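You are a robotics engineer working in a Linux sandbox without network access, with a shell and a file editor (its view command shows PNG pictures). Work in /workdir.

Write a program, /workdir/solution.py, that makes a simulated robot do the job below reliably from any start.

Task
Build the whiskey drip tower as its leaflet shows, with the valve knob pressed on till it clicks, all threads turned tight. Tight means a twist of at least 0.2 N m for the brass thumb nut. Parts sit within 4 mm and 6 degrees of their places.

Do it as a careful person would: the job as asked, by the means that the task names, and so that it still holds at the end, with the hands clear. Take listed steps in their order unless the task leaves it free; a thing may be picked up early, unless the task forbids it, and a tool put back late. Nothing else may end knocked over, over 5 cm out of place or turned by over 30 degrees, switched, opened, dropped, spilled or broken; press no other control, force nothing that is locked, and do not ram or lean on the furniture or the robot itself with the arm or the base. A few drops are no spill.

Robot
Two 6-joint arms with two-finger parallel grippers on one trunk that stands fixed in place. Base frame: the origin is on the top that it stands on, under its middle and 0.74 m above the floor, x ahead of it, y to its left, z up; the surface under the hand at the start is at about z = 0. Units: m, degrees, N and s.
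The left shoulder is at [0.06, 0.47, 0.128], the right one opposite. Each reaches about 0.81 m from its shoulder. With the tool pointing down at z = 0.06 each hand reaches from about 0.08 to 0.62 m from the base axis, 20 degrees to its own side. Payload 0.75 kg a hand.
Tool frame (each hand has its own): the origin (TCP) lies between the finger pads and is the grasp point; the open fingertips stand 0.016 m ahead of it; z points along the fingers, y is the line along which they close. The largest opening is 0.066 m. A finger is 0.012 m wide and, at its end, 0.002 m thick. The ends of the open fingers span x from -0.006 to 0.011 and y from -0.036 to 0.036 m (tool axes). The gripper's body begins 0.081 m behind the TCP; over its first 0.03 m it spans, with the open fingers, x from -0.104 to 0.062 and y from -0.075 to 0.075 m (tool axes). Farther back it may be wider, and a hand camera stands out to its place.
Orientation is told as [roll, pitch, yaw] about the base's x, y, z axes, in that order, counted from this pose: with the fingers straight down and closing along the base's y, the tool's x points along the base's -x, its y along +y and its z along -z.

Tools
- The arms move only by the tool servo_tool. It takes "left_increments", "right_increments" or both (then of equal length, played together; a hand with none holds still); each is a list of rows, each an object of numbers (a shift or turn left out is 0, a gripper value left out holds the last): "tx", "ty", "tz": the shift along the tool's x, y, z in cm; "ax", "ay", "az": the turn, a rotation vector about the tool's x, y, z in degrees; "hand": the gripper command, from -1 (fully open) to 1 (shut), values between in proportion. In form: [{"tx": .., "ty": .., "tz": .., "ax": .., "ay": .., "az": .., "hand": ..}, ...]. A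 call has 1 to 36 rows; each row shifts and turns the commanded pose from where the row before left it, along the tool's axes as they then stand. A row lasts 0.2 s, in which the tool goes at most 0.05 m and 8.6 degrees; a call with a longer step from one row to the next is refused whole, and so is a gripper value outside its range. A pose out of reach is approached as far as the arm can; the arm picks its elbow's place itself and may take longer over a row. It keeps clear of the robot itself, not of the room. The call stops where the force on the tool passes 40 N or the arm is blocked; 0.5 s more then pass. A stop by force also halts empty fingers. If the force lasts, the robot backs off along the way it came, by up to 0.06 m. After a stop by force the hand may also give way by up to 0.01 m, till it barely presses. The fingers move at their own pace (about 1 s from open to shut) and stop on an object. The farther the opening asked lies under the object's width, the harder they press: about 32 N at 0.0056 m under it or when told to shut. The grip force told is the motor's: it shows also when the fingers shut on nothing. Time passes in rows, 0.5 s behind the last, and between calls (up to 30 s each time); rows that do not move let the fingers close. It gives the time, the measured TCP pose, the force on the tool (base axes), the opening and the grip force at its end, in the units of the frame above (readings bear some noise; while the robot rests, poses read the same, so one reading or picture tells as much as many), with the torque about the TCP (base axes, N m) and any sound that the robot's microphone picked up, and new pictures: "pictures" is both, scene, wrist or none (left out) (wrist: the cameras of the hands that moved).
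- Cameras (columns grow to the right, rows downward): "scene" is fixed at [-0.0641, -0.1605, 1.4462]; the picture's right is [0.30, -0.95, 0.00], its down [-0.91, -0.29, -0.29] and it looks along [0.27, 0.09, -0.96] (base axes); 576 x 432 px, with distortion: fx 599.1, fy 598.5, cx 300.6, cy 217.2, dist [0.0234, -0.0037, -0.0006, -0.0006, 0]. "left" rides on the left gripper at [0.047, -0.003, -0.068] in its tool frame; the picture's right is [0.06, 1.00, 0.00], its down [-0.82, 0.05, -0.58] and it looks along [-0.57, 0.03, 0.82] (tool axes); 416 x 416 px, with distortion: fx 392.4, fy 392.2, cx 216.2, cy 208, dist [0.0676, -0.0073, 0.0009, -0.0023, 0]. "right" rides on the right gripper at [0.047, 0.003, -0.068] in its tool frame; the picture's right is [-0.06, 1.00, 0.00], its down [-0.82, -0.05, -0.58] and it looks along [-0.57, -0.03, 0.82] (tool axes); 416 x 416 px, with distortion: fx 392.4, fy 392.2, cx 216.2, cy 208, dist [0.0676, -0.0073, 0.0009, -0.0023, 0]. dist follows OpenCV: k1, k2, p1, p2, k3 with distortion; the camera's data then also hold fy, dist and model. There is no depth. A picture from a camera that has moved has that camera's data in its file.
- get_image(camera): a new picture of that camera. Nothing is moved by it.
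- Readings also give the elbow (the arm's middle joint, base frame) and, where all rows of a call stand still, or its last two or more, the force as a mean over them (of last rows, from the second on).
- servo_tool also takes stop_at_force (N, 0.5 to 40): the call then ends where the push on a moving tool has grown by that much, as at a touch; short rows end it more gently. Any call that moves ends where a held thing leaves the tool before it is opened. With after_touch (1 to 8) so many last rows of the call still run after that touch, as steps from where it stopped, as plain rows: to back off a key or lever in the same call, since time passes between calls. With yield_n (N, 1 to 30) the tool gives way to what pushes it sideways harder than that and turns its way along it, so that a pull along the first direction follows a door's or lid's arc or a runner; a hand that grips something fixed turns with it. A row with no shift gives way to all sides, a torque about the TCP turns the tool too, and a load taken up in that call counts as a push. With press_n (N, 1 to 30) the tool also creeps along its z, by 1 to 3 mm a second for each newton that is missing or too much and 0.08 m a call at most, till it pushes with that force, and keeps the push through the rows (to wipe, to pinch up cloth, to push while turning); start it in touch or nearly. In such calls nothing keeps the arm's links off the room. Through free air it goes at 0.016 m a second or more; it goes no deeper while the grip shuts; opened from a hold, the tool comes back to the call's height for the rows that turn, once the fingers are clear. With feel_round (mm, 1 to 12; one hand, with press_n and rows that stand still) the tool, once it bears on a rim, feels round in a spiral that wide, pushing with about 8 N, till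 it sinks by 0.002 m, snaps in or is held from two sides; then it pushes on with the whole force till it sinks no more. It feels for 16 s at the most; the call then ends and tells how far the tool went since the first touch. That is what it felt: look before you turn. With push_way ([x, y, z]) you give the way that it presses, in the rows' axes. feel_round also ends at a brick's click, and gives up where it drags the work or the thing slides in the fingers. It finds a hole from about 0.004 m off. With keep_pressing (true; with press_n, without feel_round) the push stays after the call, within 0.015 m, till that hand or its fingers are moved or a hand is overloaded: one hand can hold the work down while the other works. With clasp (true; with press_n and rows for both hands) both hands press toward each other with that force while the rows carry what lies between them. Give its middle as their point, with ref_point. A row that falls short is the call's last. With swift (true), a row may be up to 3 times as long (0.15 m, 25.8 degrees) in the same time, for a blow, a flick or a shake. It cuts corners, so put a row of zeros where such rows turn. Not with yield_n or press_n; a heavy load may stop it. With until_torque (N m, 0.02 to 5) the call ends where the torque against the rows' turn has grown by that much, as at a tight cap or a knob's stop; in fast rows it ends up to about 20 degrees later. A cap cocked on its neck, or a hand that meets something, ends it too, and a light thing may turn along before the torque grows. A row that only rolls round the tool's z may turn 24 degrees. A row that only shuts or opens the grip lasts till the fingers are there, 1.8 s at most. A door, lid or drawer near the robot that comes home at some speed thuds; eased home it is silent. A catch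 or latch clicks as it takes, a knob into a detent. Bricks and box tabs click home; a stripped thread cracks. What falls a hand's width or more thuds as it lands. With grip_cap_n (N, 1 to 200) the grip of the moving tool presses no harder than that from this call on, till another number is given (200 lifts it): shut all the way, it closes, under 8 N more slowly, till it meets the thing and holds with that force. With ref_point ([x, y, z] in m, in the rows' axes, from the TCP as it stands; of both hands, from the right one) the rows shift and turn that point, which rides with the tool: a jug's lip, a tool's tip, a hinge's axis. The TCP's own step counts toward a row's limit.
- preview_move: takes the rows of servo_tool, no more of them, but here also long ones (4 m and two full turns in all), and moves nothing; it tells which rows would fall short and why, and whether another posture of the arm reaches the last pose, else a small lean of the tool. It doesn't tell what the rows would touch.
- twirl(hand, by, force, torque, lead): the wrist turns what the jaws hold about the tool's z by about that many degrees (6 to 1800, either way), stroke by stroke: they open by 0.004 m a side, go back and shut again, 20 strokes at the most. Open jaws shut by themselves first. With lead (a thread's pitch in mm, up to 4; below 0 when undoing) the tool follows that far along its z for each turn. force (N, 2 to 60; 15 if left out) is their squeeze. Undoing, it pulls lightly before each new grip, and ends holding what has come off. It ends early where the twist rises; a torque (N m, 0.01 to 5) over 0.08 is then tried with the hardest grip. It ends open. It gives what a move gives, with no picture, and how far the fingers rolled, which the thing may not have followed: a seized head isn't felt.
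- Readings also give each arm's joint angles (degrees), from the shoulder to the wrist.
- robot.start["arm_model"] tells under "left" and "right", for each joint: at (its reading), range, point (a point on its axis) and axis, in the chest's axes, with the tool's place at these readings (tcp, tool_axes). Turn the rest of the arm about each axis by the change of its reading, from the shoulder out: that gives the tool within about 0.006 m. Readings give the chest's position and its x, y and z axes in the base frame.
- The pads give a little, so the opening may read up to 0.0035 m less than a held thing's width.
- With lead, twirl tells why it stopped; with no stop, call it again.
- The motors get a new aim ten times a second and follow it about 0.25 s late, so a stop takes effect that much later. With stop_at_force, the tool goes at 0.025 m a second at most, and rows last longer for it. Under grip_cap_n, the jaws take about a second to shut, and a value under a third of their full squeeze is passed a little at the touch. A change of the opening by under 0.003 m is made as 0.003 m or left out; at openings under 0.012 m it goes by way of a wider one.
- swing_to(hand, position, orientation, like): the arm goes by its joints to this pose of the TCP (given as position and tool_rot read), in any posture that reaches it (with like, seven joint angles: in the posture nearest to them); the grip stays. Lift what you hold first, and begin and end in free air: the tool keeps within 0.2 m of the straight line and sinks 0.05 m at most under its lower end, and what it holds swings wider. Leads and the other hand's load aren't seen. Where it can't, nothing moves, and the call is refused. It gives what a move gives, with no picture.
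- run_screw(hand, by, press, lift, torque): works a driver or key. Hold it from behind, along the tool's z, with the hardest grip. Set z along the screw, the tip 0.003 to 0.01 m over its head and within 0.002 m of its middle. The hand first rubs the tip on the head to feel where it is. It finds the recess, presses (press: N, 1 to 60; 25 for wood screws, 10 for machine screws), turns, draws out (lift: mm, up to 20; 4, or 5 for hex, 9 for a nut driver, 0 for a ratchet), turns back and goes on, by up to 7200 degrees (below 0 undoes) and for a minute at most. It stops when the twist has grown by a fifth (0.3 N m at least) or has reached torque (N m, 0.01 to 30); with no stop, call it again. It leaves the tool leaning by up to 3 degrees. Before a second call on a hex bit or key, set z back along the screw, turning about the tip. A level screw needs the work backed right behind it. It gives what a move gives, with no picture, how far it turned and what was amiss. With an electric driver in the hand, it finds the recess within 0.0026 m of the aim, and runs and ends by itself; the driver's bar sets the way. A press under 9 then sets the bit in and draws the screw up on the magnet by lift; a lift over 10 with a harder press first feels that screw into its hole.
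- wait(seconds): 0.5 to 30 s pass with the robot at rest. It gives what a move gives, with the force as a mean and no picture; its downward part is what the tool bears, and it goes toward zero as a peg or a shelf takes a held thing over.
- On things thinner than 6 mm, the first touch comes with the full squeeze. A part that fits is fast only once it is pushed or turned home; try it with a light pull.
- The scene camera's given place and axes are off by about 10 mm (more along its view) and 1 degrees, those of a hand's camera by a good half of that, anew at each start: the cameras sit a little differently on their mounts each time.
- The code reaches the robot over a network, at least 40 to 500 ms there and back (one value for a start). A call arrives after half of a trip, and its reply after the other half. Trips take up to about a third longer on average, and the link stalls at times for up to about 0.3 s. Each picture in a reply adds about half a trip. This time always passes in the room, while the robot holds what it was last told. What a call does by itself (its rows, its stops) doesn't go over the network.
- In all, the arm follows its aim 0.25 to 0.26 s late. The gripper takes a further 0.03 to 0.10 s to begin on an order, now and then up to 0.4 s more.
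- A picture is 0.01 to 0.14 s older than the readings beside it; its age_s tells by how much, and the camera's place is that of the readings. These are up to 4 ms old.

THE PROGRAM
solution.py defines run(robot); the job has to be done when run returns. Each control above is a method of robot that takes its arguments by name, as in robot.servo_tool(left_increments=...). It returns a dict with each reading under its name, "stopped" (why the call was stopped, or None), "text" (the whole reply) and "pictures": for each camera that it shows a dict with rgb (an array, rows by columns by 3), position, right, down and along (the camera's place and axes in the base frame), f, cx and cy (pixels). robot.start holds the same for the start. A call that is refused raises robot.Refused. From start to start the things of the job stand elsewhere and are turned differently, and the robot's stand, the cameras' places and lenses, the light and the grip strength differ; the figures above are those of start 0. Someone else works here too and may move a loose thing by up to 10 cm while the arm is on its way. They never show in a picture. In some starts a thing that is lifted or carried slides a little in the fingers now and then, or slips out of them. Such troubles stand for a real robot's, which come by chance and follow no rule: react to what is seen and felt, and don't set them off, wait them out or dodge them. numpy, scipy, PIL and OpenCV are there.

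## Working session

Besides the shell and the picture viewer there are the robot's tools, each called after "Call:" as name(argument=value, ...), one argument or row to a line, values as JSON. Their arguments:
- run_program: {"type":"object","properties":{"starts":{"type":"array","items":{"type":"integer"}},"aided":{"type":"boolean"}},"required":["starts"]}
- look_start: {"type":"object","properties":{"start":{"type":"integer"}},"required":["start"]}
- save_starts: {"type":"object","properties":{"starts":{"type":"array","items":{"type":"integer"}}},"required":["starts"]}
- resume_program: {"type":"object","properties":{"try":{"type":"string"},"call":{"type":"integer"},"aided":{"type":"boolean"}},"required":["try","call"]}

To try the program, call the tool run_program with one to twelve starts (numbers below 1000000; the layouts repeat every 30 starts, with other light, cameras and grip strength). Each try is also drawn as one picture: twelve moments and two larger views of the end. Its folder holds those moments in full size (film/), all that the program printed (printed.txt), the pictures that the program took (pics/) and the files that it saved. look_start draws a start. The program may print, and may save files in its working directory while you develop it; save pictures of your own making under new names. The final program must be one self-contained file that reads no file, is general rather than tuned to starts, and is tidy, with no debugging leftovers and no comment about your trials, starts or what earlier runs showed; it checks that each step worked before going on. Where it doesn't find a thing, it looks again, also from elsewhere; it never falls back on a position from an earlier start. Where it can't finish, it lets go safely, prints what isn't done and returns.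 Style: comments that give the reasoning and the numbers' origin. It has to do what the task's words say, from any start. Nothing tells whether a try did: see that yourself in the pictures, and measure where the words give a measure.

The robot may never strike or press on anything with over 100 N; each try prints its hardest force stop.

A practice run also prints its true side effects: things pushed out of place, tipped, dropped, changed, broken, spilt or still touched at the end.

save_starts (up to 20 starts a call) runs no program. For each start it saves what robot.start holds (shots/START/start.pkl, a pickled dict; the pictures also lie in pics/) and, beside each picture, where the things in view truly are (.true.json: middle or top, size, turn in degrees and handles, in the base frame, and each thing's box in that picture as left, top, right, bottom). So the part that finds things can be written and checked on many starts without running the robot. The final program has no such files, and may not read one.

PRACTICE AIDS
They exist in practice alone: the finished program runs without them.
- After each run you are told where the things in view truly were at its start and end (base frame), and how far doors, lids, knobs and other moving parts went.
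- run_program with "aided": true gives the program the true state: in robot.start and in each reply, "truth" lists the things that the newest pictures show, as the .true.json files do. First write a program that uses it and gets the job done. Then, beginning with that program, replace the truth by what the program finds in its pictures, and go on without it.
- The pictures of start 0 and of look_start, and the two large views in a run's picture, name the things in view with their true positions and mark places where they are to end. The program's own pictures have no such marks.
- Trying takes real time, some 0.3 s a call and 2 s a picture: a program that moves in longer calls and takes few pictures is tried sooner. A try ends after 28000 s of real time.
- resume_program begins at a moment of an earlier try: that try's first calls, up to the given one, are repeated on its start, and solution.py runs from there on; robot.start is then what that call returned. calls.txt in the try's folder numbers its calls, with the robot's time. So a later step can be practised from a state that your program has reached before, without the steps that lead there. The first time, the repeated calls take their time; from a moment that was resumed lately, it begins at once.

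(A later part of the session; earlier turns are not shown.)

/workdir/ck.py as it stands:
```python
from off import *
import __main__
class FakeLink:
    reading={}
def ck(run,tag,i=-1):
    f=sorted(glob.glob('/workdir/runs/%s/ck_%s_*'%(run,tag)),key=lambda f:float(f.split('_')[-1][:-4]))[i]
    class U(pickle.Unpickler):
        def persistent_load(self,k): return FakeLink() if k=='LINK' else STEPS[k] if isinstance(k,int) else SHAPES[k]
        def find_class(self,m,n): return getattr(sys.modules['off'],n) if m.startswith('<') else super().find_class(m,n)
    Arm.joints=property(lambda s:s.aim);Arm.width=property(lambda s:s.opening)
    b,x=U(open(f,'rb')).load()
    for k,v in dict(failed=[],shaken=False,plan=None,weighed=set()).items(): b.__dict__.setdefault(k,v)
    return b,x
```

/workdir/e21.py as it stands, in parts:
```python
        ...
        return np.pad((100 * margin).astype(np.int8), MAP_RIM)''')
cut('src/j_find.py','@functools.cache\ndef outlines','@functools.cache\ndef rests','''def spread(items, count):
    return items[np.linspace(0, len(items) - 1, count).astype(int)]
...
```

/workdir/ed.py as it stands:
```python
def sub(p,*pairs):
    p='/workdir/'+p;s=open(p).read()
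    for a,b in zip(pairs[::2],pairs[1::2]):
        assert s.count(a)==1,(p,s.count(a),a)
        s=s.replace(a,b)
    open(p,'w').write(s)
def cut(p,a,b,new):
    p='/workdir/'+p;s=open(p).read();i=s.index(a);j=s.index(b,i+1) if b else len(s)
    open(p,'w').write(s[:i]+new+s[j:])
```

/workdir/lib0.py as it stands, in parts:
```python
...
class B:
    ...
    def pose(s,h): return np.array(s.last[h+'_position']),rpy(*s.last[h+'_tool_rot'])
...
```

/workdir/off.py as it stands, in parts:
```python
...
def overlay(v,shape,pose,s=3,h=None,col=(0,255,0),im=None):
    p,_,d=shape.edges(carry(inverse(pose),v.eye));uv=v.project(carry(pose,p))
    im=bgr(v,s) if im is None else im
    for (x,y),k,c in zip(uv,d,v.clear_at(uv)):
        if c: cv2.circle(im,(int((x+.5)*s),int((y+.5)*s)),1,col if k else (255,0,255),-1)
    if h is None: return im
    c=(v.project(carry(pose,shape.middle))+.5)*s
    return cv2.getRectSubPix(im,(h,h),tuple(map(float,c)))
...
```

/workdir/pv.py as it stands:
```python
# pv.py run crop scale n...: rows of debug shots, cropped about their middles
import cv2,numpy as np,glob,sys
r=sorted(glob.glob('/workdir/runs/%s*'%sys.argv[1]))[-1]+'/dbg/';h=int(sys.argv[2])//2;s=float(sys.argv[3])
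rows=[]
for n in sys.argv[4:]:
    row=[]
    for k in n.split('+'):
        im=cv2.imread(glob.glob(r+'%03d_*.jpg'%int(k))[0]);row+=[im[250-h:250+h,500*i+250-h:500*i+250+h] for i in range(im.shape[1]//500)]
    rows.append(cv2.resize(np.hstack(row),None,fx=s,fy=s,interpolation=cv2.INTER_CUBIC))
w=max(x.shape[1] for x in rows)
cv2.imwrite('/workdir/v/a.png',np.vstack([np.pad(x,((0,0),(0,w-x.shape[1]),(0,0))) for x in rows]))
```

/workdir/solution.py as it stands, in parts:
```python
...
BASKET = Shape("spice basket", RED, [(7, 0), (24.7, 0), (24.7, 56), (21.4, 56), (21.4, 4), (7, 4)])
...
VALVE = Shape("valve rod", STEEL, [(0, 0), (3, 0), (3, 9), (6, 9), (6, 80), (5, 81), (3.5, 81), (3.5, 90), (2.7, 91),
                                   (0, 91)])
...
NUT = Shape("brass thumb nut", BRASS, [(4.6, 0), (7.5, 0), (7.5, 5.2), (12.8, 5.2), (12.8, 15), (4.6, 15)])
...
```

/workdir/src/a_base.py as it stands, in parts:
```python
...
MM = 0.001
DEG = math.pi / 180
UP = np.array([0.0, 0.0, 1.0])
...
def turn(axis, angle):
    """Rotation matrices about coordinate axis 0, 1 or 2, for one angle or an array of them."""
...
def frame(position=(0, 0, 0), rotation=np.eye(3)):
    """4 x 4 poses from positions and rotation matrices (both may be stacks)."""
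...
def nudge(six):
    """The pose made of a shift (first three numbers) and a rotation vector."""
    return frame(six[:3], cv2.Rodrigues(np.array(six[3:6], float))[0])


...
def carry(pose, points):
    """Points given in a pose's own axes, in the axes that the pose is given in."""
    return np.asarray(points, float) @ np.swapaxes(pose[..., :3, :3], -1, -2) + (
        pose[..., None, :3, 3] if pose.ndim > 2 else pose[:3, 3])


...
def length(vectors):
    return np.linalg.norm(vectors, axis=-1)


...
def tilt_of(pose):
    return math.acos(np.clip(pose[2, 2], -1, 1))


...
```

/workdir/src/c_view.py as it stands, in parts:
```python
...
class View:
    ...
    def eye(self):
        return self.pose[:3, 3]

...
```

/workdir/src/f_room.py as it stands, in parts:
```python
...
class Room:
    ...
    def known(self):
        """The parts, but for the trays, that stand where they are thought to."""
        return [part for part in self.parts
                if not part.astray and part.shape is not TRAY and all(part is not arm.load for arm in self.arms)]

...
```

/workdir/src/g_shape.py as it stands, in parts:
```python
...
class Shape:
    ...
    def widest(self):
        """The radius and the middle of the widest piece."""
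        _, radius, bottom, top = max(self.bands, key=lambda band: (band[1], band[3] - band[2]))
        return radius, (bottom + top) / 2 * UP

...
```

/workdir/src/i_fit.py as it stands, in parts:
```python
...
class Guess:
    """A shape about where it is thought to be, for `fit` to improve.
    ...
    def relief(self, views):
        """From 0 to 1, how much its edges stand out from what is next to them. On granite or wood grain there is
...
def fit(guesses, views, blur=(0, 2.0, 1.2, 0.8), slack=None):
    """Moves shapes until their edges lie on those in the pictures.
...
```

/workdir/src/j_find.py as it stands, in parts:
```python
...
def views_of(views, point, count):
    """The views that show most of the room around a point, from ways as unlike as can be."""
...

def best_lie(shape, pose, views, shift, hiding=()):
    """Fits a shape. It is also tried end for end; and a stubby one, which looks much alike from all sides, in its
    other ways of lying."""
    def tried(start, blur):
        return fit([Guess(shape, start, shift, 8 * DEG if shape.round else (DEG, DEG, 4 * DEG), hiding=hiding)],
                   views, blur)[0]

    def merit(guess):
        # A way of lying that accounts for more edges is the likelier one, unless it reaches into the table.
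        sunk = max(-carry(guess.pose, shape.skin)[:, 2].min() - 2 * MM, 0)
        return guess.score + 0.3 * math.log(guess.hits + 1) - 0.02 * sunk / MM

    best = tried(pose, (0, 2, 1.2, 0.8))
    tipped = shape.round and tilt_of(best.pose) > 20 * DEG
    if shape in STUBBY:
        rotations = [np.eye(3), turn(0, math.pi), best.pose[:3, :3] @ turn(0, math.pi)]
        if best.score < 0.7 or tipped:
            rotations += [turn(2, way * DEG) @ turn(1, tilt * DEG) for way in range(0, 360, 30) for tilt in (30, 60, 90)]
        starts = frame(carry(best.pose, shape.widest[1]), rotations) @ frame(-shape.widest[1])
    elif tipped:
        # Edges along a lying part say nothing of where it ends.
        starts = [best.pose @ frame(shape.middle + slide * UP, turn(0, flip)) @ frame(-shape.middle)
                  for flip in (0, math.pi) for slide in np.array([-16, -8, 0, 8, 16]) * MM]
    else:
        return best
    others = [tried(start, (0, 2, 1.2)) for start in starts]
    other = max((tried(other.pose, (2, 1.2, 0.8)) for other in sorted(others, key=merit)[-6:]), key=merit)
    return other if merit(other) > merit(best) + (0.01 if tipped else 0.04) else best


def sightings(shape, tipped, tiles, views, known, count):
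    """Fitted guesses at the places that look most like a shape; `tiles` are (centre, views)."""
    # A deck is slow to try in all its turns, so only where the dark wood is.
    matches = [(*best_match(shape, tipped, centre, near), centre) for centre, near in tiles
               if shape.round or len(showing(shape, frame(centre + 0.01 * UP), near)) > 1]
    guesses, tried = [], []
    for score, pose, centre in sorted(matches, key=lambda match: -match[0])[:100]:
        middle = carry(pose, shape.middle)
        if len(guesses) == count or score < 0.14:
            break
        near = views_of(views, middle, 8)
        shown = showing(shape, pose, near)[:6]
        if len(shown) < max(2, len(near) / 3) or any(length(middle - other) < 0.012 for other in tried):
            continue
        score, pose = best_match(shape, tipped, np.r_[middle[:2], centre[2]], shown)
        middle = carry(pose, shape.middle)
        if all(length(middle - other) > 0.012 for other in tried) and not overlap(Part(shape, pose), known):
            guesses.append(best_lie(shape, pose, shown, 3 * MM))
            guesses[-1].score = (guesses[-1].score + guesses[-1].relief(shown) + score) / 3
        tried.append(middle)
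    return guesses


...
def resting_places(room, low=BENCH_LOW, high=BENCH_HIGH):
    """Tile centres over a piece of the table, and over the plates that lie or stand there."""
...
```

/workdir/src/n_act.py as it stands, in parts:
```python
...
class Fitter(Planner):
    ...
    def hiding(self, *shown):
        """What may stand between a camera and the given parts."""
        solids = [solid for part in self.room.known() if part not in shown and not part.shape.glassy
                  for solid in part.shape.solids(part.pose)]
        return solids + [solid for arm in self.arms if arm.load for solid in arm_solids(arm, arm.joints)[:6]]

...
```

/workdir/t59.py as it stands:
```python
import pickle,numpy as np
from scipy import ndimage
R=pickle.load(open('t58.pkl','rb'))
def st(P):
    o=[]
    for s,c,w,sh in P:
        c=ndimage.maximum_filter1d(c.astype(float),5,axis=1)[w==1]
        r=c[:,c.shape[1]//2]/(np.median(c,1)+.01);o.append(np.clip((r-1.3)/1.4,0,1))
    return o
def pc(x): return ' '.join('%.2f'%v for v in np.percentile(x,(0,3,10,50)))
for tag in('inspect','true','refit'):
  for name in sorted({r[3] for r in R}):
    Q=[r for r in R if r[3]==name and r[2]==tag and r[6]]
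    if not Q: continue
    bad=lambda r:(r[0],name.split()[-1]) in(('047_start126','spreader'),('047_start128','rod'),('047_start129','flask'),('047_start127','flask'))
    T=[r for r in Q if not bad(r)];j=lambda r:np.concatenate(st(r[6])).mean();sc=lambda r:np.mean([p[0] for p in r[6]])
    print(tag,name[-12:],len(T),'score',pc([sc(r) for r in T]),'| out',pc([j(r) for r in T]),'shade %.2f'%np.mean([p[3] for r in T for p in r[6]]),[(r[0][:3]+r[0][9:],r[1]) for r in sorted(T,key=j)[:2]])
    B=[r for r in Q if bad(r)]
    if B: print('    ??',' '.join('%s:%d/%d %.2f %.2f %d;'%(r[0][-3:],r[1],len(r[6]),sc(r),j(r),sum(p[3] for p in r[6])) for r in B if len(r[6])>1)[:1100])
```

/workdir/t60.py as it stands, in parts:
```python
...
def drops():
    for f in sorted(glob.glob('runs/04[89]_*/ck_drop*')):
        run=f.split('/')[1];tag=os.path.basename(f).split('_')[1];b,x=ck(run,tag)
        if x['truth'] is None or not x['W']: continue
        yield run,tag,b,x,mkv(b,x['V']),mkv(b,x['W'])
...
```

View /workdir/v/a.png

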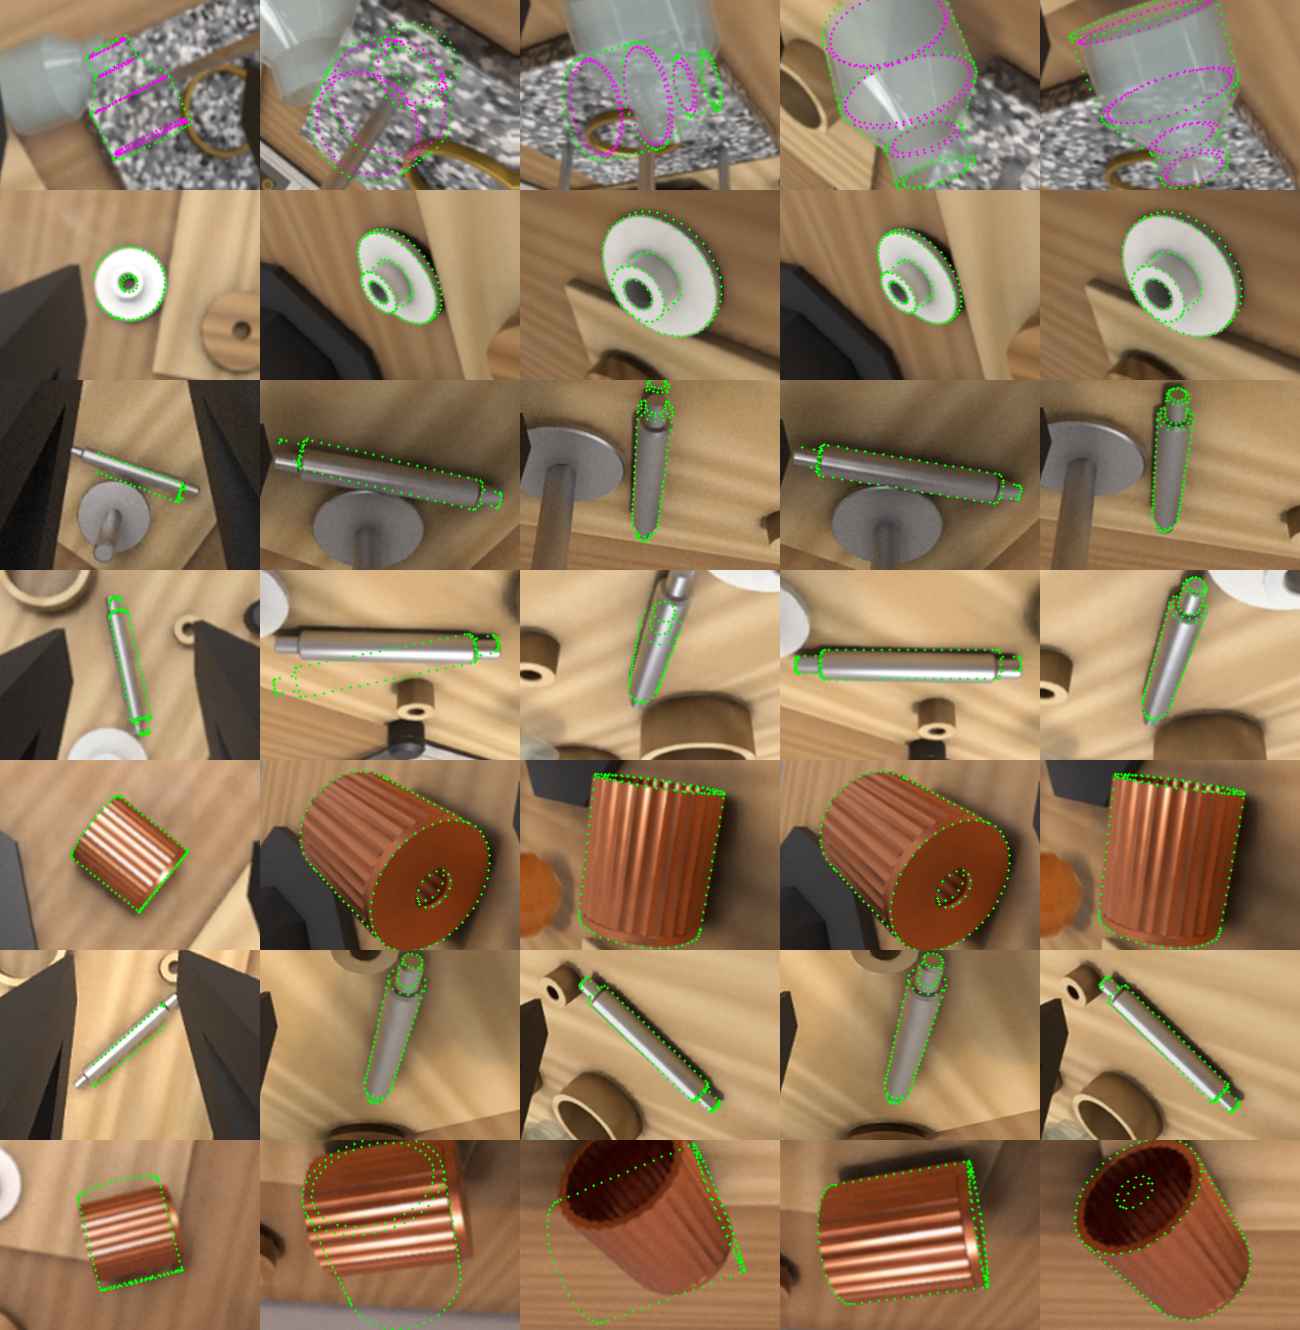

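```bash
cd /workdir; cat > e22.py <<'EOF'
from ed import *
cut('src/j_find.py','def best_lie','def sightings','''def other_lies(shape, pose, all_ways):
    """Poses that a round part could be mistaken for. A squat one looks much alike from all sides; one that has tipped
    over, end for end, and the streaks of glare along it pass for its outline."""
    pivot, rotations, starts = shape.widest[1], [], []
    if tilt_of(pose) > 20 * DEG:
        nudges = np.random.default_rng(0).normal(size=(12, 6)) * (4 * MM, 4 * MM, 8 * MM, 9 * DEG, 9 * DEG, 0)
        starts = [pose @ frame(pivot) @ nudge(six) @ frame(rotation=turn(0, flip)) @ frame(-pivot)
                  for six in [np.zeros(6), *nudges] for flip in (0, math.pi)]
    if shape in STUBBY:
        rotations += [np.eye(3), turn(0, math.pi)]
    if shape in STUBBY and all_ways or shape not in SLENDER and starts:
        rotations += [turn(2, way * DEG) @ turn(1, tilt * DEG) for way in range(0, 360, 30) for tilt in (30, 60, 90)]
    return starts + [frame(carry(pose, pivot), rotation) @ frame(-pivot) for rotation in rotations]


def best_lie(shape, pose, views, shift, hiding=(), rounds=1):
    """Fits a shape, starting from a pose and from those that it could be mistaken for."""
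    def tried(start, blur):
        return fit([Guess(shape, start, shift, 8 * DEG if shape.round else (DEG, DEG, 4 * DEG), hiding=hiding)],
                   views, blur)[0]

    def merit(guess):
        # A way of lying that accounts for more edges is the likelier one, unless it reaches into the table.
        sunk = max(-carry(guess.pose, shape.skin)[:, 2].min() - 2 * MM, 0)
        return guess.score + 0.4 * math.log(guess.hits + 1) - 0.02 * sunk / MM + 0.03 * (tilt_of(guess.pose) < 20 * DEG)

    best = tried(pose, (0, 2, 1.2, 0.8))
    for _ in range(rounds * shape.round):
        others = [tried(start, (0, 2, 1.2)) for start in other_lies(shape, best.pose, best.score < 0.7)]
        other = max((tried(other.pose, (2, 1.2, 0.8)) for other in sorted(others, key=merit)[-6:]), key=merit, default=best)
        if merit(other) < merit(best) + 0.01:
            break
        best = other
    return best


''')
EOF
PYTHONPATH=. python3 e22.py; cat > t65.py <<'EOF'
from t60 import *
for i,(run,tag,b,x,V,W) in enumerate(drops()):
    if i%2!=int(sys.argv[1]): continue
    part=x['part'];sh=part.shape;a=part.middle;known=[p for p in b.room.known() if p is not part];part.astray=True
    if tilt_of(part.pose)<.1 and sh not in STUBBY: continue
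    cs=resting_places(b.room,a[:2]-.04,a[:2]+.05);tiles=[(c,views_of(V,c+.025*UP,5)) for c in cs];tiles=[t_ for t_ in tiles if len(t_[1])>1]
    G=sorted(sightings(sh,True,tiles,V,known,2),key=lambda g:-g.score)
    if not G: print(sh.name.split()[-1],run,'none');continue
    g=G[0];t0=time.time();h=best_lie(sh,g.pose,W,3*MM,b.hiding(part),4);t0=time.time()-t0;t=fit([Guess(sh,part.pose,MM,DEG,hiding=b.hiding(part))],W)[0]
    e=lambda g:'e%.0f ax%.2f s%.2f'%(length(carry(g.pose,sh.middle)-a)/MM,g.pose[:3,2]@part.pose[:3,2],g.score)
    print(sh.name.split()[-1],run[:3]+run[9:],'t%.0f'%(tilt_of(part.pose)/DEG),e(g),'|',e(h),'rel %.2f'%h.relief(W),'| %.2f %.0fs'%(t.score,t0))
EOF
export OMP_NUM_THREADS=1 OPENBLAS_NUM_THREADS=1; python3 t65.py 0 > v/q0.txt & python3 t65.py 1 > v/q1.txt; wait; sort v/q0.txt v/q1.txt | paste - -
```

```text
basket 04912 t76 e3 ax1.00 s0.77 | e0 ax1.00 s0.75 rel 0.58 | 0.75 1s	basket 04914 t90 e2 ax1.00 s0.79 | e0 ax1.00 s0.75 rel 0.73 | 0.76 1s
basket 04918 t90 e1 ax-1.00 s0.65 | e0 ax1.00 s0.77 rel 0.68 | 0.77 2s	basket 0493 t90 e1 ax-1.00 s0.66 | e0 ax-1.00 s0.79 rel 0.57 | 0.77 1s
basket 0494 t87 e0 ax-1.00 s0.72 | e0 ax1.00 s0.65 rel 0.53 | 0.65 2s	basket 0498 t90 e1 ax-1.00 s0.69 | e0 ax1.00 s0.80 rel 0.74 | 0.80 2s
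filter 0481 t99 e0 ax1.00 s0.59 | e1 ax1.00 s0.68 rel 0.61 | 0.67 1s	filter 04911 t18 e2 ax1.00 s0.64 | e0 ax1.00 s0.71 rel 0.69 | 0.71 0s
filter 04912 t104 e1 ax1.00 s0.54 | e0 ax1.00 s0.64 rel 0.49 | 0.64 0s	filter 04914 t105 e2 ax1.00 s0.58 | e0 ax1.00 s0.71 rel 0.66 | 0.69 1s
filter 04918 t105 e2 ax1.00 s0.70 | e0 ax1.00 s0.79 rel 0.75 | 0.79 0s	filter 0492 t104 e2 ax1.00 s0.68 | e0 ax1.00 s0.77 rel 0.79 | 0.78 0s
flask 04910 t55 e1 ax1.00 s0.45 | e1 ax1.00 s0.37 rel 0.33 | 0.36 4s	flask 04919 t91 e1 ax1.00 s0.49 | e1 ax1.00 s0.44 rel 0.62 | 0.44 2s
flask 0493 t90 e1 ax1.00 s0.36 | e1 ax1.00 s0.37 rel 0.44 | 0.34 3s	flask 0495 t91 e1 ax1.00 s0.53 | e0 ax1.00 s0.47 rel 0.62 | 0.47 2s
jar 04910 t34 e2 ax1.00 s0.65 | e0 ax1.00 s0.49 rel 0.63 | 0.48 4s	jar 04912 t35 e1 ax1.00 s0.50 | e0 ax1.00 s0.43 rel 0.40 | 0.44 2s
jar 04916 t34 e0 ax1.00 s0.71 | e0 ax1.00 s0.57 rel 0.54 | 0.57 2s	jar 04918 t35 e1 ax1.00 s0.52 | e0 ax1.00 s0.45 rel 0.51 | 0.45 5s
jar 0495 t35 e0 ax1.00 s0.71 | e0 ax1.00 s0.56 rel 0.61 | 0.56 5s	knob 04918 t0 e1 ax0.96 s0.74 | e0 ax1.00 s0.80 rel 0.81 | 0.77 0s
knob 04919 t89 e1 ax1.00 s0.75 | e0 ax1.00 s0.77 rel 0.88 | 0.77 1s	knob 0493 t0 e2 ax1.00 s0.81 | e0 ax1.00 s0.75 rel 0.80 | 0.74 0s
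knob 0494 t90 e3 ax-0.28 s0.69 | e0 ax1.00 s0.76 rel 0.67 | 0.75 1s	knob 0495 t0 e1 ax0.99 s0.77 | e0 ax1.00 s0.78 rel 0.81 | 0.77 0s
lid 04910 t0 e2 ax0.99 s0.59 | e0 ax1.00 s0.74 rel 0.57 | 0.73 0s	lid 04914 t0 e2 ax0.99 s0.77 | e0 ax1.00 s0.72 rel 0.61 | 0.72 0s
lid 0498 t0 e2 ax0.98 s0.84 | e1 ax1.00 s0.72 rel 0.69 | 0.72 0s	nut 04910 t0 e3 ax0.99 s0.84 | e5 ax-1.00 s0.79 rel 0.60 | 0.68 1s
nut 04911 t47 e1 ax1.00 s0.73 | e1 ax1.00 s0.78 rel 0.73 | 0.75 1s	nut 04912 t175 e7 ax-1.00 s0.76 | e7 ax1.00 s0.75 rel 0.56 | 0.44 1s
nut 04918 t0 e3 ax1.00 s0.81 | e0 ax1.00 s0.82 rel 0.92 | 0.81 0s	nut 0492 t0 e2 ax0.98 s0.83 | e0 ax1.00 s0.82 rel 0.82 | 0.81 0s
nut 0493 t0 e3 ax0.99 s0.78 | e5 ax-1.00 s0.80 rel 0.60 | 0.75 1s	nut 0493 t0 e5 ax0.99 s0.79 | e4 ax-1.00 s0.78 rel 0.46 | 0.73 1s
nut 0494 t0 e2 ax0.98 s0.86 | e0 ax1.00 s0.84 rel 0.86 | 0.83 0s	rod 04916 t88 e9 ax-0.94 s0.57 | e2 ax-1.00 s0.73 rel 0.64 | 0.73 1s
rod 04918 t88 e4 ax-1.00 s0.48 | e0 ax1.00 s0.70 rel 0.45 | 0.70 1s	rod 04919 t90 e3 ax-0.99 s0.60 | e0 ax-1.00 s0.68 rel 0.63 | 0.69 1s
rod 049_start12 none	rod 049_start14 none
spacer 04911 t90 e2 ax1.00 s0.87 | e0 ax1.00 s0.68 rel 0.68 | 0.67 1s	spacer 04912 t90 e1 ax-1.00 s0.93 | e1 ax-1.00 s0.80 rel 0.85 | 0.81 0s
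spacer 04914 t90 e3 ax-1.00 s0.80 | e1 ax-1.00 s0.81 rel 0.70 | 0.80 0s	spacer 04918 t90 e4 ax-0.98 s0.73 | e0 ax1.00 s0.75 rel 0.68 | 0.74 1s
spacer 04919 t88 e2 ax-1.00 s0.64 | e3 ax-1.00 s0.76 rel 0.63 | 0.60 0s	spacer 0493 t90 e3 ax-1.00 s0.74 | e1 ax-1.00 s0.71 rel 0.56 | 0.71 0s
spacer 0494 t22 e2 ax1.00 s0.72 | e0 ax1.00 s0.80 rel 0.79 | 0.80 0s	spacer 0494 t90 e3 ax-1.00 s0.90 | e1 ax-1.00 s0.62 rel 0.62 | 0.63 0s
spacer 0495 t90 e3 ax-1.00 s0.84 | e0 ax-1.00 s0.74 rel 0.64 | 0.74 0s	spacer 049_start10 none
spreader 0481 t0 e5 ax1.00 s0.73 | e1 ax1.00 s0.80 rel 0.76 | 0.80 0s	spreader 04910 t8 e7 ax-0.99 s0.96 | e0 ax1.00 s0.80 rel 0.68 | 0.80 1s
spreader 04912 t0 e2 ax1.00 s0.76 | e0 ax1.00 s0.78 rel 0.79 | 0.79 0s	spreader 04914 t0 e1 ax1.00 s0.73 | e0 ax1.00 s0.79 rel 0.74 | 0.79 0s
spreader 04919 t0 e1 ax1.00 s0.81 | e0 ax1.00 s0.82 rel 0.77 | 0.82 0s	spreader 0493 t0 e1 ax1.00 s0.85 | e0 ax1.00 s0.79 rel 0.71 | 0.79 0s
spreader 0495 t0 e1 ax1.00 s0.83 | e0 ax1.00 s0.79 rel 0.78 | 0.79 0s	tank 04910 t90 e2 ax1.00 s0.66 | e0 ax1.00 s0.51 rel 0.65 | 0.51 2s
tank 04911 t82 e0 ax1.00 s0.70 | e0 ax1.00 s0.64 rel 0.73 | 0.63 2s	tank 04914 t35 e0 ax1.00 s0.68 | e0 ax1.00 s0.60 rel 0.65 | 0.59 2s
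tank 04918 t35 e1 ax1.00 s0.64 | e0 ax1.00 s0.56 rel 0.70 | 0.57 2s	tank 0492 t90 e1 ax1.00 s0.70 | e0 ax1.00 s0.56 rel 0.71 | 0.56 2s
tank 0493 t90 e3 ax1.00 s0.68 | e0 ax1.00 s0.65 rel 0.57 | 0.65 3s	tank 0498 t90 e1 ax1.00 s0.66 | e0 ax1.00 s0.64 rel 0.78 | 0.64 2s
```

```bash
cd /workdir; cat > t66.py <<'EOF'
from t60 import *
rows=[]
for i,(run,tag,b,x,V,W) in enumerate(drops()):
    part=x['part'];sh=part.shape
    if sh not in(NUT,VALVE) and (sh is not BASKET or '3' not in run): continue
    pv=sh.widest[1];G=[fit([Guess(sh,part.pose@frame(pv,turn(0,f))@frame(-pv),1.5*MM,3*DEG,hiding=b.hiding(part))],W,(0,2,1.2,.8,.8))[0] for f in(0,math.pi)]
    print(run,sh.name,' | '.join('t%.0f s%.2f r%.2f h%.0f z%.1f'%(tilt_of(g.pose)/DEG,g.score,g.relief(W),g.hits,carry(g.pose,sh.skin)[:,2].min()/MM) for g in G),x['truth']['tilt'],x['truth'].get('yaw'))
    if sh is NUT and G[1].score>G[0].score or sh is VALVE and tilt_of(part.pose)>1 and G[0].score>.6: rows.append(np.hstack([overlay(v,sh,g.pose,2.6 if sh is NUT else 1.6,340) for g in G for v in (W*2)[:2]])[70:-70])
cv2.imwrite('v/a.png',np.vstack(rows))
EOF
python3 t66.py
```

```text
048_start1 valve rod t0 s0.73 r0.54 h166 z11.2 | t180 s0.69 r0.61 h134 z9.6 0 -90.0
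049_start10 brass thumb nut t1 s0.68 r0.65 h91 z-4.9 | t179 s0.78 r0.61 h134 z-0.1 6 0
049_start11 brass thumb nut t46 s0.75 r0.71 h115 z0.8 | t134 s0.55 r0.48 h86 z0.6 8 0
049_start12 brass thumb nut t174 s0.43 r0.23 h75 z4.8 | t6 s0.44 r0.27 h58 z0.8 180 92.0
049_start12 valve rod t91 s0.49 r0.31 h114 z-1.4 | t87 s0.50 r0.30 h100 z-2.2 90 -56.0
049_start14 valve rod t91 s0.65 r0.53 h133 z6.8 | t90 s0.69 r0.58 h135 z7.0 90 66.0
049_start16 valve rod t90 s0.72 r0.60 h156 z8.4 | t90 s0.72 r0.63 h154 z8.3 90 -73.0
049_start18 brass thumb nut t0 s0.84 r0.92 h112 z-0.7 | t179 s0.56 r0.61 h95 z4.4 0 0
049_start18 valve rod t88 s0.69 r0.45 h161 z5.9 | t92 s0.66 r0.43 h141 z5.7 90 -143.0
049_start19 valve rod t90 s0.69 r0.60 h152 z7.8 | t90 s0.67 r0.63 h161 z7.5 90 142.0
049_start2 brass thumb nut t0 s0.82 r0.81 h110 z-0.3 | t179 s0.54 r0.50 h92 z4.7 7 0
049_start3 brass thumb nut t0 s0.74 r0.62 h95 z-5.0 | t179 s0.79 r0.60 h137 z-0.3 0 0
049_start3 brass thumb nut t1 s0.73 r0.53 h99 z-5.5 | t179 s0.79 r0.46 h136 z-1.0 0 0
049_start3 spice basket t90 s0.76 r0.47 h213 z8.0 | t90 s0.78 r0.57 h213 z8.1 90 -66.0
049_start4 brass thumb nut t0 s0.84 r0.85 h114 z-0.8 | t180 s0.58 r0.58 h99 z4.3 11 0
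```

View /workdir/v/a.png

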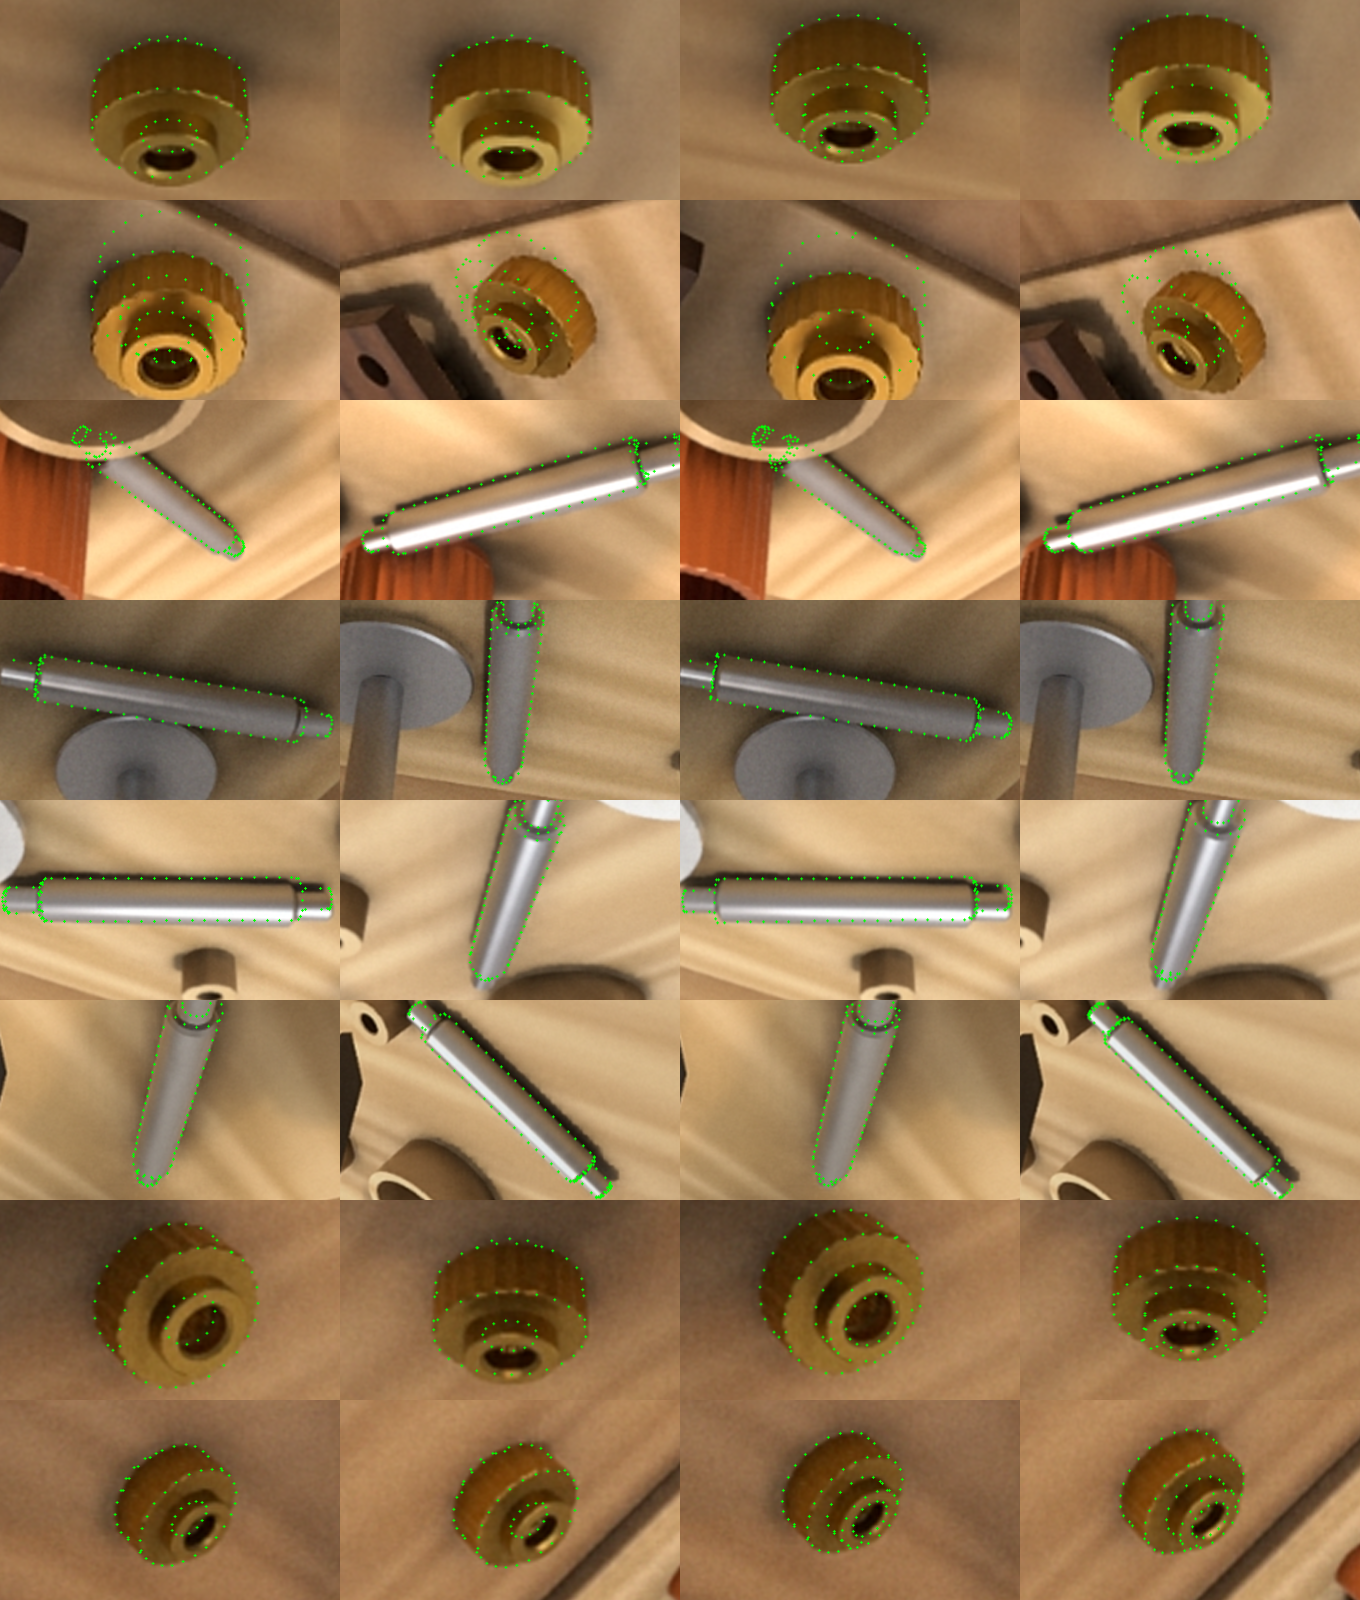

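```bash
cd /workdir; cat > t67.py <<'EOF'
exec(open('t59.py').read().split('def pc')[0])
for name in sorted({r[3] for r in R}):
    Q=[(r[6][-1][0],np.r_[st(r[6][-1:])[0],np.zeros(5)].mean(),r[0][:3]+r[0][9:],r[1],len(r[6])) for r in R if r[3]==name and r[2]=='refit' and r[6] and not (r[0]=='047_start126' and 'spre' in name)]
    print(name.split()[-1],'; '.join('%.2f %.2f %s:%d/%d'%q for q in sorted(Q,key=lambda q:q[0]+q[1])[:11] if q[0]+q[1]<1.1))
EOF
python3 t67.py; python3 pv.py 049_start12 500 0.5 27 28+29; cp v/a.png v/b.png; grep -A8 "true fit" runs/049_start14/log.txt | head -12 | cut -c1-150
```

```text
tank 0.55 0.41 046135:157/1; 0.51 0.46 04910:26/1; 0.48 0.51 0493:22/2; 0.58 0.44 0493:21/1; 0.56 0.50 04918:24/2; 0.63 0.42 04910:33/1; 0.56 0.51 046135:158/2; 0.57 0.52 0493:18/1; 0.56 0.53 04918:27/1; 0.56 0.54 047165:164/1
knob 0.06 0.09 04911:2/2; 0.37 0.35 04918:2/2; 0.60 0.46 046114:173/1
nut 0.00 0.00 046124:126/1; 0.07 0.00 046123:123/2; 0.09 0.04 046114:71/2; 0.26 0.19 04912:38/1; 0.36 0.21 04912:39/2; 0.35 0.26 046124:128/1; 0.39 0.25 046136:134/1; 0.48 0.20 046117:139/1; 0.51 0.34 046124:127/1; 0.53 0.35 04912:33/1; 0.71 0.34 046136:130/1
flask 0.08 0.07 046118:1/1; 0.10 0.06 046134:1/1; 0.12 0.08 047148:1/1; 0.39 0.08 047129:14/2; 0.40 0.13 047129:13/1; 0.35 0.21 04910:10/1; 0.33 0.23 04910:11/2; 0.41 0.25 04910:7/1; 0.39 0.29 0494:6/1; 0.43 0.28 0493:1/1; 0.42 0.36 0493:5/2
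jar 0.37 0.20 04910:19/2; 0.26 0.37 046117:28/2; 0.23 0.44 046119:27/2; 0.25 0.43 046134:28/2; 0.33 0.36 04918:47/2; 0.41 0.30 047132:27/1; 0.34 0.38 047147:28/2; 0.24 0.49 046142:30/2; 0.30 0.43 047120:28/2; 0.31 0.43 046114:27/2; 0.34 0.40 047132:28/2
spreader 
spacer 0.65 0.44 04910:42/2
spacer 0.59 0.44 04919:5/2
basket 0.44 0.36 047126:48/1; 0.51 0.43 0494:29/1
filter 0.51 0.42 04918:41/1
lid 0.07 0.05 046136:173/2; 0.11 0.11 047165:175/2
rod 0.20 0.05 047128:179/2; 0.15 0.16 047128:186/2; 0.17 0.14 047128:189/2; 0.16 0.16 047128:187/2; 0.18 0.16 047128:188/2; 0.35 0.25 04912:29/2; 0.50 0.14 047128:182/1; 0.36 0.30 04914:5/2; 0.41 0.26 047128:180/1; 0.47 0.24 04912:28/1; 0.47 0.24 047128:181/2
deck 
  true fit 0.56 tilt 91 [ 4.89  0.1  -0.59]
      [3]
== keep drop5 274.4 cpu 73 real 541 ['336', '309']
  plan rod right lean -80 w 12.0 cost 13.0 
   refit [ 0.9   2.05 -3.55] z 10.4 tilt 87.7 score 0.71 0.72
      [4]
   refit [ 0.55  0.25 -0.77] z 9.7 tilt 87.7 score 0.60 0.36
      [5]
  MOVED True
--
  true fit 0.60 tilt 35 [ 5.41  0.8  -0.18]
      [8]
```

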